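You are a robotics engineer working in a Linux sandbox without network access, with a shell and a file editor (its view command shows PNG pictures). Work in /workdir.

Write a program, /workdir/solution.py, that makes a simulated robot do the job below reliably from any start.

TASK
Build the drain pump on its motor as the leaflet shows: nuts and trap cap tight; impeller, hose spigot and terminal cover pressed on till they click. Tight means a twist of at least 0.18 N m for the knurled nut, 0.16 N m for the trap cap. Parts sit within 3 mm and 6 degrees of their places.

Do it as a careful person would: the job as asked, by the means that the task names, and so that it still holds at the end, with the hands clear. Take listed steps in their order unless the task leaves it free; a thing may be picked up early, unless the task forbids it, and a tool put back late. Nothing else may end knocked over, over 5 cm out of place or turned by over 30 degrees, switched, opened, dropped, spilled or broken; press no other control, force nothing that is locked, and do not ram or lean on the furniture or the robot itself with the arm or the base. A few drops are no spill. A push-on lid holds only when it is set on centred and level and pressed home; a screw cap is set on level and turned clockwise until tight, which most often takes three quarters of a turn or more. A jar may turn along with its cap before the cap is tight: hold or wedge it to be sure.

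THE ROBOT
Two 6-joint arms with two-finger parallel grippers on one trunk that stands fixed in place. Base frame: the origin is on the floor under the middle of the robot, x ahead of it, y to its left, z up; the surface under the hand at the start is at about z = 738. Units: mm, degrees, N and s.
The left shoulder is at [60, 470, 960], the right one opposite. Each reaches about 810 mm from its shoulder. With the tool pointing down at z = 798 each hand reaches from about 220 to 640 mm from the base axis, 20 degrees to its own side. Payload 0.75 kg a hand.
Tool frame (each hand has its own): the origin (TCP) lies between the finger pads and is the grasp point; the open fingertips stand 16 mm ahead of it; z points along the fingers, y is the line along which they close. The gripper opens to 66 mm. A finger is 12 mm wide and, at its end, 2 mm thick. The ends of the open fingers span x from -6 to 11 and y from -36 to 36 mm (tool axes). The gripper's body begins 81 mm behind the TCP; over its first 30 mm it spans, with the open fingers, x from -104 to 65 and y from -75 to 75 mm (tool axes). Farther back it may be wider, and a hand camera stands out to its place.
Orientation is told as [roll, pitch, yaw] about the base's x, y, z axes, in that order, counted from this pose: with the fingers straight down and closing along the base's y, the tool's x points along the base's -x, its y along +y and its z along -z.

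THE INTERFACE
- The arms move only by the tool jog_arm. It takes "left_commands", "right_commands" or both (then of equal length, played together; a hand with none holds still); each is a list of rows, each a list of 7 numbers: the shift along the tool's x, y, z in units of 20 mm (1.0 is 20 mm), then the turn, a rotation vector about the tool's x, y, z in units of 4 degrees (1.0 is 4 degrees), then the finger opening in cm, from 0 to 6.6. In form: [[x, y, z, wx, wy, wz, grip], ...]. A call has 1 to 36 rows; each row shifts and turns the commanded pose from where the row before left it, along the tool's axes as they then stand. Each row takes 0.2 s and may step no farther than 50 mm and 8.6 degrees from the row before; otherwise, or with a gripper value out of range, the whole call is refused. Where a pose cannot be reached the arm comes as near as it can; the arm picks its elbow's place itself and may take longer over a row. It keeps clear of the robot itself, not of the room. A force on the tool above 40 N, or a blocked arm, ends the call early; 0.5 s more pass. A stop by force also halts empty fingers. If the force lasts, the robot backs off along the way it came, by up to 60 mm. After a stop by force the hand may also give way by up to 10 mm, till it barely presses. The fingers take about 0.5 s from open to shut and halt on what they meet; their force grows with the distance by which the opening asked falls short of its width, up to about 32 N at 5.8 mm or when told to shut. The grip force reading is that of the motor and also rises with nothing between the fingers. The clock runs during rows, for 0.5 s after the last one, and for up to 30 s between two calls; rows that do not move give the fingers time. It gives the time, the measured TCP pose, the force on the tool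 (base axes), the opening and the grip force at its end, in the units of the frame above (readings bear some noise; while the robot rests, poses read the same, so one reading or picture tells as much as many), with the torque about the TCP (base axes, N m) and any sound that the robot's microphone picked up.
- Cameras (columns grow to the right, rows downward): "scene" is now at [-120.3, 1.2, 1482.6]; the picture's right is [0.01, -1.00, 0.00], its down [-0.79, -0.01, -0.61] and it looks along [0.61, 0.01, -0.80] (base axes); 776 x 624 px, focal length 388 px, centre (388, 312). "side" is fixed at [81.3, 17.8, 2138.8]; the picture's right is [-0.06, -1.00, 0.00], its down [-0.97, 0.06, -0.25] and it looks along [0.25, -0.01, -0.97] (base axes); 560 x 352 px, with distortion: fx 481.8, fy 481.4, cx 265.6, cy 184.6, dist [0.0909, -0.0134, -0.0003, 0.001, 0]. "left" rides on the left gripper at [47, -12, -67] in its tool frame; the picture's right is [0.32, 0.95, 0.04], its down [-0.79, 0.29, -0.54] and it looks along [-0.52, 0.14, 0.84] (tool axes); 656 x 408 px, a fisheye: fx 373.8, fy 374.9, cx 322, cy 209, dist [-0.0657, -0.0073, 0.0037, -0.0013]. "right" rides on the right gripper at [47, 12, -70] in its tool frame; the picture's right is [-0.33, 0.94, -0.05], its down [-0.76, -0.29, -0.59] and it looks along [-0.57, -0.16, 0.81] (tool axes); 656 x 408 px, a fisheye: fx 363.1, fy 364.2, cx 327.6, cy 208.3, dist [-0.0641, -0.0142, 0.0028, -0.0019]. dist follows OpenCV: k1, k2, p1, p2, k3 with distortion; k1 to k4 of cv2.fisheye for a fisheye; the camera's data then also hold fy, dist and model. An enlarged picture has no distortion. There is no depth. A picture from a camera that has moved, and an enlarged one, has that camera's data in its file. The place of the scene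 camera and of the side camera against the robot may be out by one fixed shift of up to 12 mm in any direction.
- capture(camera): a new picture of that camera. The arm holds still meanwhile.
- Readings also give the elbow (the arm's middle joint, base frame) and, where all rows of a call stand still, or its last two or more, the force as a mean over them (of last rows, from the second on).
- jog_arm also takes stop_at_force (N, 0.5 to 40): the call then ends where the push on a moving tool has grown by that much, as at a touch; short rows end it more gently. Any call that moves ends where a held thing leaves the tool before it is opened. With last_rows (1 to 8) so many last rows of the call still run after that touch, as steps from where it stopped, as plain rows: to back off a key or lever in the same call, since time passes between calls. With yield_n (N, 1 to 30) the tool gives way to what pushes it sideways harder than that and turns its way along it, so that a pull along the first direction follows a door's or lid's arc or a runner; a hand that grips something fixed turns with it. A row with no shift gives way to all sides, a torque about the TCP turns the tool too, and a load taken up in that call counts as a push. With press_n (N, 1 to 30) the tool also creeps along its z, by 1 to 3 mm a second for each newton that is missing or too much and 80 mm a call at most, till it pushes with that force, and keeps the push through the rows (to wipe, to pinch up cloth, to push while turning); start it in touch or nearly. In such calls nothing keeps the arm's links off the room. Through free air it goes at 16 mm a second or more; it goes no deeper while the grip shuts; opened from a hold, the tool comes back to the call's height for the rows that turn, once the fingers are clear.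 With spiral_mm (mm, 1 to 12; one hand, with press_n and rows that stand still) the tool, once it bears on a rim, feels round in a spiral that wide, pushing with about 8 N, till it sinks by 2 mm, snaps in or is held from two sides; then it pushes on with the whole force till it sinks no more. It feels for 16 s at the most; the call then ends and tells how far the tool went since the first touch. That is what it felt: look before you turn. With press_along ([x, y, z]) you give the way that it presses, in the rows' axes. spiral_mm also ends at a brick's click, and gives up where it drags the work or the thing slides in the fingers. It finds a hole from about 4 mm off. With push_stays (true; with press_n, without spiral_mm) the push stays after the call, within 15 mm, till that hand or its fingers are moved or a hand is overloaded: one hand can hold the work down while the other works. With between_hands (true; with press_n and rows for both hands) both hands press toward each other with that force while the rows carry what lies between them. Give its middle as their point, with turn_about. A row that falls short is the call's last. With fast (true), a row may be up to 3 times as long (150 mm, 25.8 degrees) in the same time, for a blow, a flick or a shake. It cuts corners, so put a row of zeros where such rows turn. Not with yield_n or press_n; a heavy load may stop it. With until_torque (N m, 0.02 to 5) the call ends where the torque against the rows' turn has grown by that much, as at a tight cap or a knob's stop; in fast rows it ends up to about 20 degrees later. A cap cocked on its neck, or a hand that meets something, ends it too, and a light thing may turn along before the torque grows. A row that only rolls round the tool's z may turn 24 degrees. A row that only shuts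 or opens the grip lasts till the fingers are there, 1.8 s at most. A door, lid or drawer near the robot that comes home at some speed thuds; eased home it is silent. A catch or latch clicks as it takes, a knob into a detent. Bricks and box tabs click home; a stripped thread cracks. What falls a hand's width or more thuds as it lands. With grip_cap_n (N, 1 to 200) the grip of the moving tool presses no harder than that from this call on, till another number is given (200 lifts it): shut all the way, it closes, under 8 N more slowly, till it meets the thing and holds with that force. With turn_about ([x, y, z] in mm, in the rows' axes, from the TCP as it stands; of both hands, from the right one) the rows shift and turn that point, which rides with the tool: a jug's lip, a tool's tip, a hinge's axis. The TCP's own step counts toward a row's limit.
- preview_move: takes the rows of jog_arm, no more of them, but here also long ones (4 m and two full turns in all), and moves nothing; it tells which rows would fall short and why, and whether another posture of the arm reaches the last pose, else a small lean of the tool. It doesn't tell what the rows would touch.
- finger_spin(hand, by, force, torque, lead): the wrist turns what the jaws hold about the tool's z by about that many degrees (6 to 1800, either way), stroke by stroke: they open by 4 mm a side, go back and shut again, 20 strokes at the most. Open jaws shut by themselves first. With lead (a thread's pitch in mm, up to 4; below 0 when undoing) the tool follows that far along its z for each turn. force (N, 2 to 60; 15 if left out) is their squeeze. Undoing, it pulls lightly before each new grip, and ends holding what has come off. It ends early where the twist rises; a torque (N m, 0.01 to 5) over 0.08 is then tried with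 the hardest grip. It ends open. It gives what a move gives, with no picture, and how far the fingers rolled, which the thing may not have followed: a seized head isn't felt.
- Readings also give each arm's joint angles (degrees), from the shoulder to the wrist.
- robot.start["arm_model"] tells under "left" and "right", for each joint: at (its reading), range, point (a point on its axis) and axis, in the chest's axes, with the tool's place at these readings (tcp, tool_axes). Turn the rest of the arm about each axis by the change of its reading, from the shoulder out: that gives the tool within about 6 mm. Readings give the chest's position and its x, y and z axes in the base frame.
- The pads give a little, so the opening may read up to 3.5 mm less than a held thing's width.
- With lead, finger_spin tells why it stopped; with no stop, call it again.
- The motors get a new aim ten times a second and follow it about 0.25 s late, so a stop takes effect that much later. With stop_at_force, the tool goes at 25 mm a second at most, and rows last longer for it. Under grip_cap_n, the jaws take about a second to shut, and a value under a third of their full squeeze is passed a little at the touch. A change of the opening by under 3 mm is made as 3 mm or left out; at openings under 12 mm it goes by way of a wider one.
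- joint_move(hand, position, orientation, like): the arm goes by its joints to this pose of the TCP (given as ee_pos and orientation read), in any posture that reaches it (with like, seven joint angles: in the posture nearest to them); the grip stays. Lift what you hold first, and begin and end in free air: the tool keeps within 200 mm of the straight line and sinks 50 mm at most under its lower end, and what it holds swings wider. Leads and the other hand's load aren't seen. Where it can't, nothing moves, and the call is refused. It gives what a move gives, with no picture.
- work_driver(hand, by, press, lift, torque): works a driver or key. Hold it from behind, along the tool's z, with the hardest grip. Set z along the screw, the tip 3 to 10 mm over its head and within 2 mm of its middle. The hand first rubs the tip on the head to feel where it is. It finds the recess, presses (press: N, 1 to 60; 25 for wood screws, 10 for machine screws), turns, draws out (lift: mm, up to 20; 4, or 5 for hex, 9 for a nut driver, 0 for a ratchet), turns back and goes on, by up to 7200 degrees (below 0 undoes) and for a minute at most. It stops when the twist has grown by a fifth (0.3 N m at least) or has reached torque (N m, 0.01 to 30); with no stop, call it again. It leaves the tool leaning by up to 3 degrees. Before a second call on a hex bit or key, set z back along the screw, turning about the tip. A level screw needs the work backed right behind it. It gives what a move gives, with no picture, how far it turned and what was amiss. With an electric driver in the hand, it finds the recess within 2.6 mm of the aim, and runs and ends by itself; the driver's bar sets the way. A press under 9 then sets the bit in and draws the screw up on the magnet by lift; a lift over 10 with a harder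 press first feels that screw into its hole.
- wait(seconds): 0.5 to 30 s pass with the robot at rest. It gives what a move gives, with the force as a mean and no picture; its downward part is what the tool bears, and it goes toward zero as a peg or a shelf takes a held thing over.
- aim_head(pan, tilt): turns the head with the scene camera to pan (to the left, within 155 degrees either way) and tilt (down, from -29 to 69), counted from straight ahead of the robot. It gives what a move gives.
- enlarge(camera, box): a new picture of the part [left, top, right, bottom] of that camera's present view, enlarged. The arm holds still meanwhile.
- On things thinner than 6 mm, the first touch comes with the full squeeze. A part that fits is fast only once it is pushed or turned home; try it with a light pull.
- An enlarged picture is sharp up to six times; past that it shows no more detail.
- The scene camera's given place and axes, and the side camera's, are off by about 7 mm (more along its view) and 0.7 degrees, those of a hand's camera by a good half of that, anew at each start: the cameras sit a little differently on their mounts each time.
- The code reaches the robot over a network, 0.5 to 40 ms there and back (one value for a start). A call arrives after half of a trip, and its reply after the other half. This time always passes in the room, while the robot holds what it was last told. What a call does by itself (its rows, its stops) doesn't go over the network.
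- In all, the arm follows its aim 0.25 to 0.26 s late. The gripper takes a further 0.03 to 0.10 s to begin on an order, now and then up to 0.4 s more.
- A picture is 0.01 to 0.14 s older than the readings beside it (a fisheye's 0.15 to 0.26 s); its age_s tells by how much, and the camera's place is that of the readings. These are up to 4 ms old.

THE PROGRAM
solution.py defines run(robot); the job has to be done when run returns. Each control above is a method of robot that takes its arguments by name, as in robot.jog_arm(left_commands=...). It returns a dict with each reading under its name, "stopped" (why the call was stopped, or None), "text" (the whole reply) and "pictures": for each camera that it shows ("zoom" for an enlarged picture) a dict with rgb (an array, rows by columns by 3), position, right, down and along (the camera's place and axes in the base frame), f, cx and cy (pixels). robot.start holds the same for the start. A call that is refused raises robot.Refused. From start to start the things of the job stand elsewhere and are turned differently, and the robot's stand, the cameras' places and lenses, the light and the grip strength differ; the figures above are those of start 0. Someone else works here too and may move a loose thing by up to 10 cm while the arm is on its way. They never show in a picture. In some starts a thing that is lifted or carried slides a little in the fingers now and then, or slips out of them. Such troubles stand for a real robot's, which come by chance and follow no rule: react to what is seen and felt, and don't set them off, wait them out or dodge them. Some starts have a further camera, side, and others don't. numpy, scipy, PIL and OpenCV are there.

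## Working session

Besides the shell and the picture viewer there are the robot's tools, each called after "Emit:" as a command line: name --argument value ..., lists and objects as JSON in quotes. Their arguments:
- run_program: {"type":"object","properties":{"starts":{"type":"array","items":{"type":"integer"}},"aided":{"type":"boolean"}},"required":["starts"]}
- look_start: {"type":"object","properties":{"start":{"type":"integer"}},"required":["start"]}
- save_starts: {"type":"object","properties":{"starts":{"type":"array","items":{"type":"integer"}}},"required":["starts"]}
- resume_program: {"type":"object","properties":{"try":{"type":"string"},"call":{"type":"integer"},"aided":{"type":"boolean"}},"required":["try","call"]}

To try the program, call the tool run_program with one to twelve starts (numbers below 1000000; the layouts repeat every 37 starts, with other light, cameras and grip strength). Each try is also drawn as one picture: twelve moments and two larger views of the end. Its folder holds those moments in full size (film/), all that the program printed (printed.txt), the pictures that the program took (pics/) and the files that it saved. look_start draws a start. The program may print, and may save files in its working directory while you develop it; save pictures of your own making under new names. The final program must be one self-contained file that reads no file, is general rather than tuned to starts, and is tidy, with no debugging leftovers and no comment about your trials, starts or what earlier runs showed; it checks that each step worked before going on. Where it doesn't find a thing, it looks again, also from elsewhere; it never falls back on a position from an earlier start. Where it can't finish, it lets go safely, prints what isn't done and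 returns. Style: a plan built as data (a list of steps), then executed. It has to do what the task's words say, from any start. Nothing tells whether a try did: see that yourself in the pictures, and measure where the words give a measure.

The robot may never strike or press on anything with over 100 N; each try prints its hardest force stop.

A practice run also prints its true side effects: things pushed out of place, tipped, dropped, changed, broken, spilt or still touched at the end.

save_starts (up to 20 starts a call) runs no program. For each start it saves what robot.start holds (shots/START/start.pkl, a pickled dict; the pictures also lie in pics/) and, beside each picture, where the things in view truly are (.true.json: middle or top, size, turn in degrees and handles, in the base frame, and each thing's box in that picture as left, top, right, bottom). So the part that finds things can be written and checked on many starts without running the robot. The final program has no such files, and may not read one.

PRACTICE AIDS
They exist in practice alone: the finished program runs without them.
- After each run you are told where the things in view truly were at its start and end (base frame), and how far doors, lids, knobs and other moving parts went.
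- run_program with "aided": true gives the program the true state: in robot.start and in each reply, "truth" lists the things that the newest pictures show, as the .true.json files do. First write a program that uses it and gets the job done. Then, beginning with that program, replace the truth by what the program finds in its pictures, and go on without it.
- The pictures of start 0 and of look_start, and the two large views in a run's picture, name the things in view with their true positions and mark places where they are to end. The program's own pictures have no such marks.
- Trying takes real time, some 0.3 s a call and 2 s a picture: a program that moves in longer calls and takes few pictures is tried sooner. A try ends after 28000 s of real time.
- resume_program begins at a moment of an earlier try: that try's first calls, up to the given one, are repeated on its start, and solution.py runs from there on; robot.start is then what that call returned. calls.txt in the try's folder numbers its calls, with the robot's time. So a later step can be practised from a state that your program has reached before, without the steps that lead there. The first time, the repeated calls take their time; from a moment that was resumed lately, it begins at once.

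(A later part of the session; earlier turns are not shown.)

View /workdir/runs/002_start0/film.png

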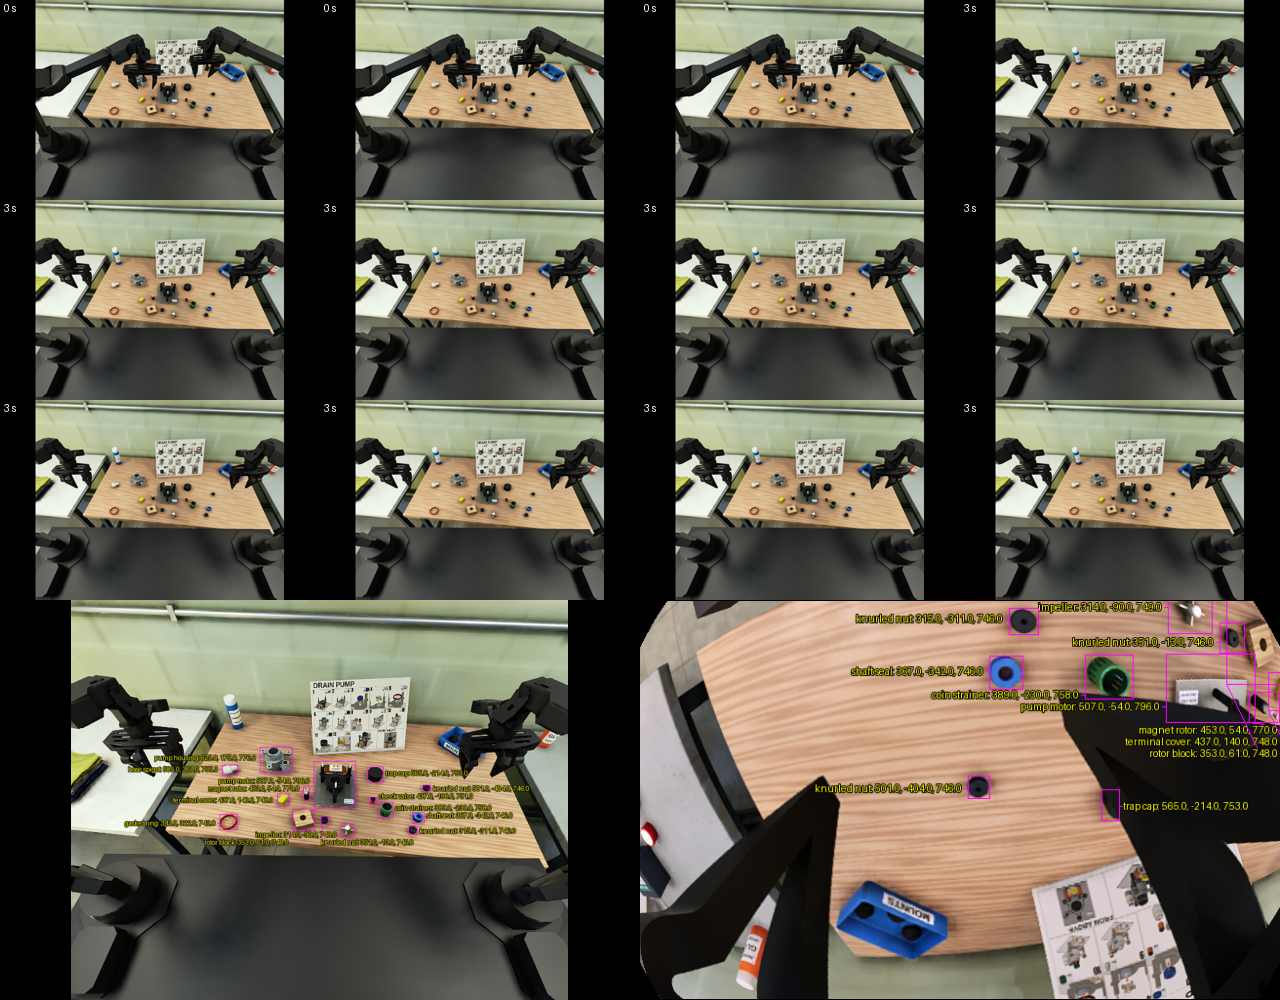

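View /workdir/runs/002_start0/pics/004_zoom.png

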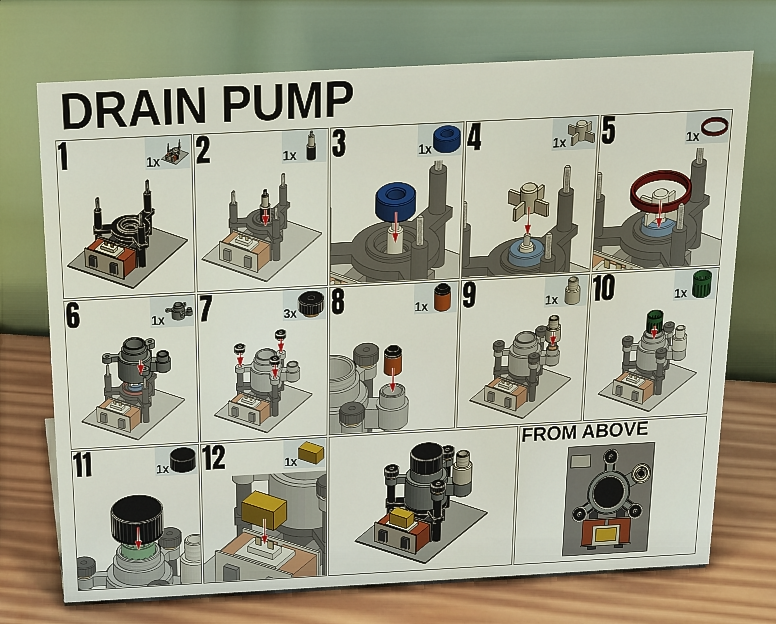

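View /workdir/runs/002_start0/pics/009_zoom.png

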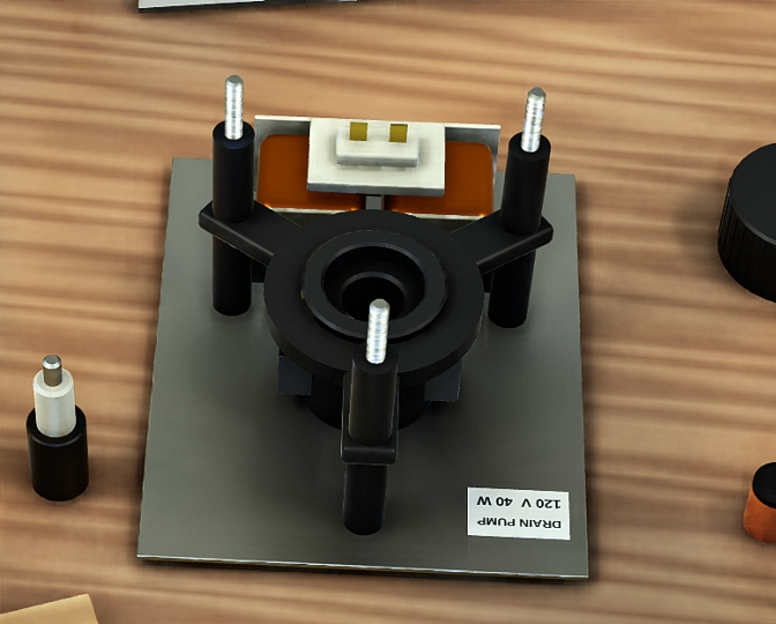

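View /workdir/runs/002_start0/pics/010_zoom.png

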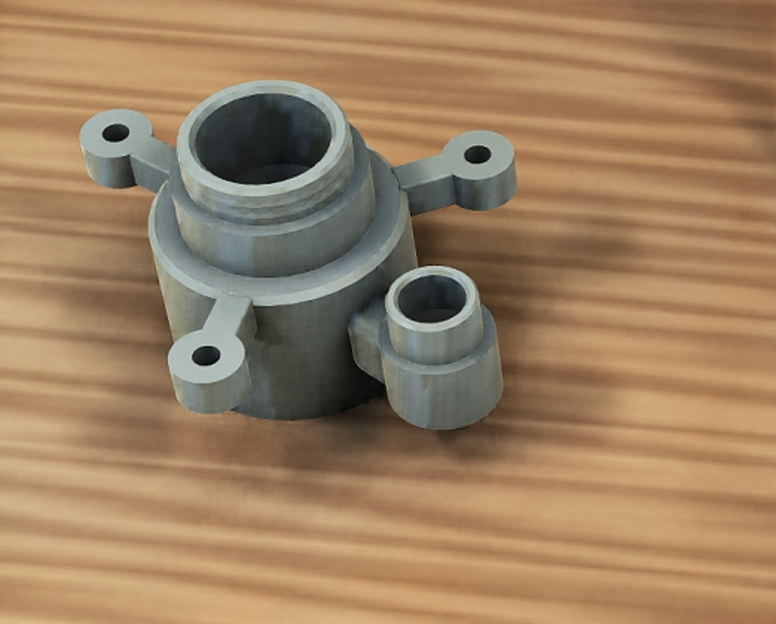

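```bash
cd /workdir && python3 - <<'E'
import json,glob,collections,pickle
D=collections.defaultdict(list)
for s in range(20):
    T={}
    for f in glob.glob(f'shots/{s}/pics/*.true.json'):
        for t in json.load(open(f))['things']:
            T[(t['name'],tuple(t['centre']))]=t
    d=pickle.load(open(f'shots/{s}/start.pkl','rb'))
    print(s,len(T),list(d['pictures']),d['left_ee_pos'],d['right_ee_pos'],d['head pan, tilt'],[ (k,v['rgb'].shape[:2],v['f']) for k,v in d['pictures'].items()][:3])
    for t in T.values(): D[t['name']].append((s,t))
import numpy as np
for n,l in D.items():
    c=np.array([t['centre'] for s,t in l])
    print(n,len(l),c.min(0),c.max(0))
    print('   sizes',collections.Counter(tuple(t.get('size',[])) for s,t in l).most_common())
    print('   tilts',[(s,t.get('tilt')) for s,t in l if t.get('tilt',0)!=0])
print([(s,t['centre'],t['yaw'],t['foot_top_z']) for s,t in D['pump motor']])
E
```

```text
0 15 ['scene', 'right', 'left', 'side'] [281.4, 71.0, 1062.5] [361.7, -209.8, 1058.5] [0.8, 52.7] [('scene', (624, 776), 388.2), ('right', (408, 656), 363.1), ('left', (408, 656), 373.8)]
1 16 ['scene', 'right', 'left', 'side'] [349.4, 59.5, 1028.8] [351.9, -282.0, 996.9] [-10.1, 56.4] [('scene', (624, 776), 351.5), ('right', (408, 656), 349.6), ('left', (408, 656), 368.2)]
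2 15 ['scene', 'right', 'left', 'side'] [375.5, 184.2, 1017.4] [314.1, -164.5, 1036.2] [1.8, 52.1] [('scene', (624, 776), 318.3), ('right', (408, 656), 376.6), ('left', (408, 656), 357.0)]
3 16 ['scene', 'right', 'left', 'side'] [346.7, 72.4, 966.9] [339.4, -244.5, 1072.6] [1.4, 48.6] [('scene', (624, 776), 374.4), ('right', (408, 656), 365.6), ('left', (408, 656), 360.6)]
4 16 ['scene', 'right', 'left', 'side'] [344.0, 86.0, 1034.3] [459.9, -284.5, 990.1] [-4.6, 48.7] [('scene', (624, 776), 398.6), ('right', (408, 656), 369.1), ('left', (408, 656), 350.1)]
5 15 ['scene', 'right', 'left', 'side'] [326.7, 137.2, 1051.9] [376.0, -184.1, 993.1] [8.2, 60.0] [('scene', (624, 776), 305.2), ('right', (408, 656), 369.7), ('left', (408, 656), 378.0)]
6 15 ['scene', 'right', 'left', 'side'] [389.7, 259.3, 1036.2] [340.4, -97.2, 1040.8] [6.8, 59.0] [('scene', (624, 776), 289.4), ('right', (408, 656), 351.0), ('left', (408, 656), 343.5)]
7 15 ['scene', 'right', 'left', 'side'] [343.9, 84.0, 971.0] [398.6, -283.8, 1002.9] [5.3, 56.6] [('scene', (624, 776), 312.0), ('right', (408, 656), 346.3), ('left', (408, 656), 347.5)]
8 16 ['scene', 'right', 'left', 'side'] [290.0, 10.8, 1037.0] [429.0, -369.6, 1043.1] [-2.8, 49.3] [('scene', (624, 776), 364.5), ('right', (408, 656), 363.0), ('left', (408, 656), 360.6)]
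9 15 ['scene', 'right', 'left', 'side'] [372.1, 191.7, 1013.4] [378.3, -177.3, 995.3] [1.6, 58.0] [('scene', (624, 776), 307.8), ('right', (408, 656), 351.6), ('left', (408, 656), 361.6)]
10 15 ['scene', 'right', 'left', 'side'] [315.0, 162.5, 1066.3] [273.2, -97.2, 1079.4] [17.1, 54.6] [('scene', (624, 776), 380.0), ('right', (408, 656), 353.2), ('left', (408, 656), 333.5)]
11 15 ['scene', 'right', 'left', 'side'] [322.6, 147.2, 1026.2] [335.0, -115.7, 1007.3] [2.9, 56.8] [('scene', (624, 776), 327.8), ('right', (408, 656), 368.7), ('left', (408, 656), 359.1)]
12 16 ['scene', 'right', 'left', 'side'] [330.3, 128.1, 1025.8] [385.5, -161.7, 972.6] [6.0, 54.7] [('scene', (624, 776), 388.6), ('right', (408, 656), 344.2), ('left', (408, 656), 349.1)]
13 15 ['scene', 'right', 'left', 'side'] [353.9, 222.8, 1045.2] [331.0, -124.4, 987.6] [6.5, 54.5] [('scene', (624, 776), 401.6), ('right', (408, 656), 336.7), ('left', (408, 656), 361.9)]
14 16 ['scene', 'right', 'left', 'side'] [351.2, 43.2, 1017.7] [338.5, -339.2, 1001.5] [-3.3, 49.1] [('scene', (624, 776), 332.9), ('right', (408, 656), 369.0), ('left', (408, 656), 351.7)]
15 15 ['scene', 'right', 'left', 'side'] [278.8, 80.4, 1078.2] [356.5, -218.8, 1062.4] [6.0, 57.6] [('scene', (624, 776), 312.7), ('right', (408, 656), 360.4), ('left', (408, 656), 349.8)]
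16 15 ['scene', 'right', 'left', 'side'] [374.6, 184.8, 1010.7] [325.8, -136.8, 1037.1] [6.8, 49.1] [('scene', (624, 776), 371.2), ('right', (408, 656), 352.1), ('left', (408, 656), 344.3)]
17 15 ['scene', 'right', 'left', 'side'] [361.9, 340.3, 1094.2] [285.1, -53.8, 1065.9] [14.8, 57.7] [('scene', (624, 776), 306.1), ('right', (408, 656), 352.4), ('left', (408, 656), 376.9)]
18 15 ['scene', 'right', 'left', 'side'] [339.2, 103.2, 1001.1] [316.2, -158.5, 1035.8] [6.4, 53.1] [('scene', (624, 776), 378.8), ('right', (408, 656), 361.1), ('left', (408, 656), 363.8)]
19 15 ['scene', 'right', 'left', 'side'] [326.8, 136.9, 1003.8] [325.9, -137.3, 1023.1] [4.9, 45.3] [('scene', (624, 776), 382.5), ('right', (408, 656), 371.1), ('left', (408, 656), 374.8)]
pump motor 20 [ 297. -120.  784.] [560.  81. 808.]
   sizes [((140.0, 173.0, 107.0), 2), ((141.0, 174.0, 108.0), 2), ((154.0, 190.0, 118.0), 2), ((152.0, 188.0, 117.0), 1), ((143.0, 177.0, 110.0), 1), ((162.0, 200.0, 124.0), 1), ((159.0, 196.0, 122.0), 1), ((147.0, 182.0, 113.0), 1), ((155.0, 191.0, 119.0), 1), ((147.0, 181.0, 113.0), 1), ((149.0, 184.0, 114.0), 1), ((160.0, 197.0, 122.0), 1), ((139.0, 172.0, 107.0), 1), ((158.0, 195.0, 121.0), 1), ((150.0, 186.0, 115.0), 1), ((150.0, 185.0, 115.0), 1), ((139.0, 171.0, 106.0), 1)]
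   tilts []
magnet rotor 20 [ 269. -124.  761.] [546. 615. 782.]
   sizes [((19.0, 19.0, 60.0), 4), ((21.0, 21.0, 66.0), 3), ((20.0, 20.0, 64.0), 3), ((21.0, 21.0, 68.0), 2), ((20.0, 20.0, 63.0), 2), ((19.0, 19.0, 59.0), 2), ((20.0, 20.0, 65.0), 1), ((19.0, 19.0, 61.0), 1), ((22.0, 22.0, 69.0), 1), ((21.0, 21.0, 67.0), 1)]
   tilts []
shaft seal 20 [ 218. -390.  738.] [677. 569. 757.]
   sizes [((), 20)]
   tilts []
gasket ring 20 [296.  89. 734.] [615. 473. 753.]
   sizes [((), 20)]
   tilts []
pump housing 20 [409. 108. 766.] [678. 327. 788.]
   sizes [((122.0, 108.0, 71.0), 2), ((134.0, 118.0, 78.0), 2), ((121.0, 107.0, 70.0), 2), ((133.0, 117.0, 77.0), 1), ((125.0, 110.0, 73.0), 1), ((141.0, 125.0, 82.0), 1), ((139.0, 122.0, 81.0), 1), ((129.0, 113.0, 75.0), 1), ((135.0, 119.0, 79.0), 1), ((128.0, 113.0, 74.0), 1), ((130.0, 115.0, 76.0), 1), ((123.0, 108.0, 71.0), 1), ((140.0, 123.0, 81.0), 1), ((138.0, 122.0, 80.0), 1), ((131.0, 116.0, 76.0), 1), ((131.0, 115.0, 76.0), 1), ((123.0, 109.0, 72.0), 1)]
   tilts []
check valve 20 [ 232. -388.  743.] [633. 462. 763.]
   sizes [((17.0, 17.0, 24.0), 6), ((18.0, 18.0, 26.0), 5), ((19.0, 19.0, 28.0), 3), ((19.0, 19.0, 27.0), 2), ((18.0, 18.0, 27.0), 2), ((17.0, 17.0, 25.0), 1), ((18.0, 18.0, 25.0), 1)]
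   tilts []
coin strainer 20 [ 252. -430.  749.] [633.  60. 770.]
   sizes [((38.0, 38.0, 41.0), 4), ((35.0, 35.0, 38.0), 3), ((37.0, 37.0, 40.0), 3), ((39.0, 39.0, 42.0), 2), ((36.0, 36.0, 39.0), 2), ((35.0, 35.0, 37.0), 2), ((34.0, 34.0, 37.0), 2), ((40.0, 40.0, 43.0), 1), ((39.0, 39.0, 43.0), 1)]
   tilts []
impeller 20 [ 246. -441.  741.] [653. 498. 761.]
   sizes [((41.0, 41.0, 21.0), 4), ((45.0, 45.0, 23.0), 3), ((44.0, 44.0, 22.0), 3), ((47.0, 47.0, 23.0), 2), ((43.0, 43.0, 22.0), 2), ((41.0, 41.0, 20.0), 2), ((45.0, 45.0, 22.0), 1), ((42.0, 42.0, 21.0), 1), ((48.0, 48.0, 24.0), 1), ((46.0, 46.0, 23.0), 1)]
   tilts []
knurled nut 60 [ 231. -518.  738.] [630. 466. 758.]
   sizes [((25.0, 25.0, 16.0), 15), ((23.0, 23.0, 15.0), 15), ((27.0, 27.0, 17.0), 9), ((24.0, 24.0, 15.0), 6), ((26.0, 26.0, 17.0), 6), ((26.0, 26.0, 16.0), 6), ((24.0, 24.0, 16.0), 3)]
   tilts []
hose spigot 20 [ 244. -429.  746.] [670. 367. 766.]
   sizes [((35.0, 35.0, 55.0), 3), ((33.0, 33.0, 52.0), 3), ((31.0, 31.0, 48.0), 3), ((31.0, 31.0, 49.0), 3), ((32.0, 32.0, 51.0), 2), ((34.0, 34.0, 53.0), 2), ((33.0, 33.0, 53.0), 1), ((32.0, 32.0, 50.0), 1), ((36.0, 36.0, 56.0), 1), ((34.0, 34.0, 54.0), 1)]
   tilts [(0, 90), (1, 90), (2, 90), (3, 90), (4, 90), (5, 90), (6, 90), (7, 90), (8, 90), (9, 90), (10, 90), (11, 90), (12, 90), (13, 90), (14, 90), (15, 90), (16, 90), (17, 90), (18, 90), (19, 90)]
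trap cap 20 [ 237. -495.  744.] [701. 443. 764.]
   sizes [((52.0, 52.0, 27.0), 4), ((56.0, 56.0, 29.0), 3), ((59.0, 59.0, 31.0), 2), ((55.0, 55.0, 28.0), 2), ((53.0, 53.0, 27.0), 2), ((57.0, 57.0, 30.0), 2), ((57.0, 57.0, 29.0), 1), ((54.0, 54.0, 28.0), 1), ((61.0, 61.0, 31.0), 1), ((58.0, 58.0, 30.0), 1), ((60.0, 60.0, 31.0), 1)]
   tilts []
terminal cover 20 [ 333. -344.  740.] [625. 553. 760.]
   sizes [((34.0, 21.0, 19.0), 6), ((36.0, 22.0, 20.0), 4), ((37.0, 23.0, 21.0), 3), ((37.0, 23.0, 20.0), 1), ((35.0, 21.0, 19.0), 1), ((39.0, 24.0, 22.0), 1), ((38.0, 24.0, 21.0), 1), ((35.0, 22.0, 20.0), 1), ((39.0, 24.0, 21.0), 1), ((38.0, 23.0, 21.0), 1)]
   tilts []
rotor block 20 [285.  61. 741.] [433. 314. 780.]
   sizes [((56.0, 56.0, 19.0), 6), ((62.0, 62.0, 21.0), 3), ((60.0, 60.0, 20.0), 3), ((64.0, 64.0, 21.0), 2), ((59.0, 59.0, 20.0), 2), ((61.0, 61.0, 20.0), 1), ((57.0, 57.0, 19.0), 1), ((65.0, 65.0, 22.0), 1), ((63.0, 63.0, 21.0), 1)]
   tilts [(1, 90), (6, 90), (13, 90), (15, 90), (17, 90), (18, 90), (19, 90)]
leaflet 4 [ 693. -119.  866.] [756.  58. 878.]
   sizes [((425.0, 195.0, 268.0), 1), ((444.0, 204.0, 281.0), 1), ((415.0, 190.0, 262.0), 1), ((392.0, 180.0, 247.0), 1)]
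   tilts []
rubber mount 2 [ 674. -541.  746.] [ 709. -539.  761.]
   sizes [((39.0, 39.0, 19.0), 1), ((41.0, 41.0, 20.0), 1)]
   tilts []
[(0, [507.0, -54.0, 796.0], 87.0, [738.0, 855.0]), (1, [409.0, -9.0, 798.0], 90.0, [743.0, 853.0]), (2, [366.0, -43.0, 806.0], 87.0, [743.0, 868.0]), (3, [430.0, -120.0, 794.0], -15.0, [733.0, 855.0]), (4, [415.0, 23.0, 790.0], -109.0, [733.0, 846.0]), (5, [405.0, 19.0, 799.0], -175.0, [739.0, 858.0]), (6, [382.0, 10.0, 803.0], 169.0, [747.0, 860.0]), (7, [490.0, 81.0, 796.0], -74.0, [739.0, 854.0]), (8, [454.0, -77.0, 800.0], 14.0, [747.0, 854.0]), (9, [426.0, -41.0, 789.0], -93.0, [735.0, 843.0]), (10, [493.0, 59.0, 800.0], 85.0, [741.0, 859.0]), (11, [497.0, 7.0, 792.0], -15.0, [731.0, 853.0]), (12, [407.0, -17.0, 795.0], 127.0, [742.0, 849.0]), (13, [469.0, 41.0, 792.0], -90.0, [731.0, 852.0]), (14, [420.0, -35.0, 800.0], -88.0, [742.0, 857.0]), (15, [496.0, 18.0, 796.0], -102.0, [739.0, 854.0]), (16, [550.0, 45.0, 794.0], 129.0, [741.0, 847.0]), (17, [297.0, 35.0, 808.0], 173.0, [749.0, 867.0]), (18, [431.0, -33.0, 793.0], -89.0, [739.0, 847.0]), (19, [560.0, 68.0, 784.0], 44.0, [731.0, 838.0])]
```

```bash
cd /workdir && mkdir -p tmp && python3 - <<'E'
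import cv2,numpy as np
ims=[cv2.imread(f'shots/{s}/pics/000_scene.png')[100:420,100:760] for s in range(1,13)]
g=np.vstack([np.hstack(ims[i:i+3]) for i in range(0,12,3)])
cv2.imwrite('tmp/g.png',g)
E
```

```text
(no output)
```

View /workdir/tmp/g.png

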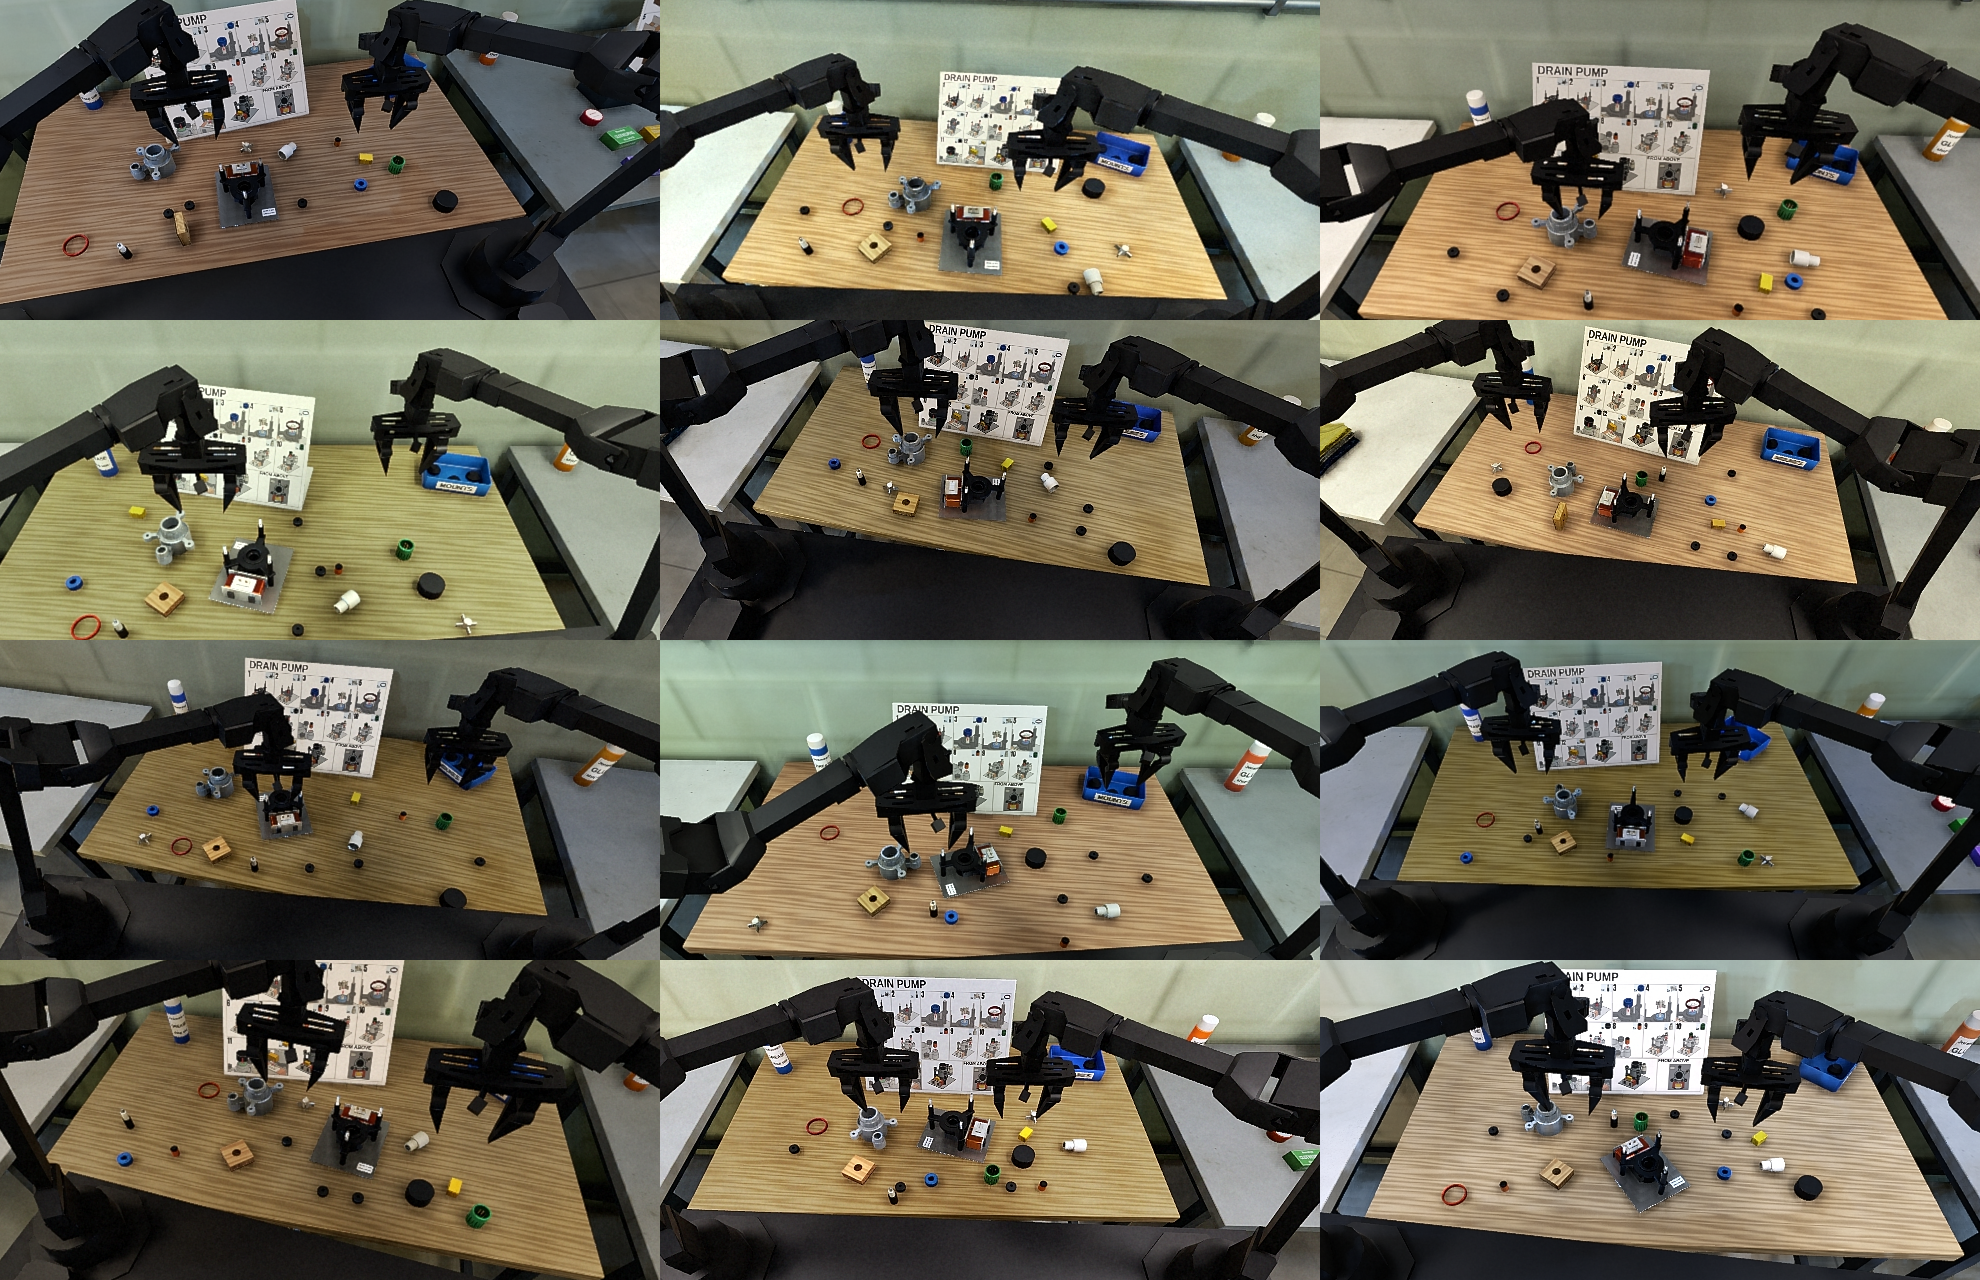

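```bash
cd /workdir && cat > solution.py <<'E'
import numpy as np, pickle, time
def proj(c,P):
    d=np.array(P)-c['position']; return np.array([c['cx']+c['f']*d@c['right']/(d@c['along']),c['cy']+c['f']*d@c['down']/(d@c['along'])])
def run(robot):
    log=open('log.txt','w')
    r = robot.joint_move(hand='left', position=[300,450,1050], orientation=[0,0,0])
    r = robot.joint_move(hand='right', position=[300,-450,1050], orientation=[0,0,0])
    r = robot.capture(camera='scene'); c=r['pictures']['scene']
    seen=set()
    for t in r['truth']:
        if t['name'] in seen or t['name'] in('pump motor','pump housing','rotor block'): continue
        seen.add(t['name'])
        u,v=proj(c,t['centre'])
        robot.enlarge(camera='scene', box=[int(u-25),int(v-20),int(u+25),int(v+20)])
    r = robot.joint_move(hand='right', position=[450,-250,900], orientation=[0,0,30])
    def sh(n,r): print(n,r['t'],r['right_ee_pos'],r['right_orientation'],r['right_wrist_force'],r['right_joint angles'],list(r.get('pictures',{})),file=log)
    sh('jm',r)
    t0=time.time()
    r=robot.jog_arm(right_commands=[[0,0,0,0,0,0,6.6]]); sh('zero',r); print(r['text'],list(r),time.time()-t0,file=log)
    r=robot.jog_arm(right_commands=[[0,0,0,0,0,0,6.6]]); sh('zero',r)
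    r=robot.wait(seconds=2); sh('wait',r)
    for ax in range(3):
        for s in [1]*6+[-1]*12+[1]*6:
            row=[0,0,0,0,0,0,6.6]; row[ax]=s*0.05*2
            r=robot.jog_arm(right_commands=[row]); sh(f'ax{ax} {s*2}',r)
    print(time.time()-t0,file=log)
    print(robot.preview_move(right_commands=[[-20,0,0,0,0,0,6.6]]),file=log)
    log.close()
E
```

```text
(no output)
```

Emit:
run_program --starts '[0]' --aided true

```text
start 0: the program ran to its end; ended at 62 s after 90 calls; force stops 0; side effects: none; picture: runs/003_start0/film.png
truly, at the start (base frame, mm): pump motor middle [507.0, -54.0, 796.0], turned 87.0 degrees; magnet rotor middle [453.0, 54.0, 770.0], turned 55.0 degrees; shaft seal middle [367.0, -342.0, 746.0]; gasket ring middle [343.0, 322.0, 742.0]; pump housing middle [629.0, 175.0, 776.0], turned -157.0 degrees; check valve middle [437.0, -190.0, 751.0], turned 127.0 degrees; coin strainer middle [389.0, -230.0, 758.0], turned 20.0 degrees; impeller middle [314.0, -90.0, 749.0], turned 75.0 degrees; knurled nut middle [501.0, -404.0, 746.0], turned -140.0 degrees; knurled nut middle [351.0, -13.0, 746.0], turned 32.0 degrees; knurled nut middle [315.0, -311.0, 746.0], turned -152.0 degrees; hose spigot middle [585.0, 367.0, 755.0], turned -65.0 degrees; trap cap middle [565.0, -214.0, 753.0], turned -40.0 degrees; terminal cover middle [437.0, 140.0, 748.0], turned -31.0 degrees; rotor block middle [353.0, 61.0, 748.0], turned -73.0 degrees
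truly, at the end (base frame, mm): pump motor middle [507.0, -54.0, 796.0], turned 87.0 degrees; magnet rotor middle [453.0, 54.0, 770.0], turned 55.0 degrees; shaft seal middle [367.0, -342.0, 746.0]; gasket ring middle [343.0, 322.0, 742.0]; pump housing middle [629.0, 175.0, 776.0], turned -157.0 degrees; check valve middle [437.0, -190.0, 751.0], turned 127.0 degrees; coin strainer middle [389.0, -230.0, 758.0], turned 20.0 degrees; impeller middle [314.0, -90.0, 749.0], turned 75.0 degrees; knurled nut middle [501.0, -404.0, 746.0], turned -140.0 degrees; knurled nut middle [351.0, -13.0, 746.0], turned 32.0 degrees; knurled nut middle [315.0, -311.0, 746.0], turned -152.0 degrees; hose spigot middle [585.0, 367.0, 755.0], turned -65.0 degrees; trap cap middle [565.0, -214.0, 753.0], turned -40.0 degrees; terminal cover middle [437.0, 140.0, 748.0], turned -31.0 degrees; rotor block middle [353.0, 61.0, 748.0], turned -73.0 degrees; leaflet middle [797.0, -157.0, 864.0], turned -84.0 degrees
```

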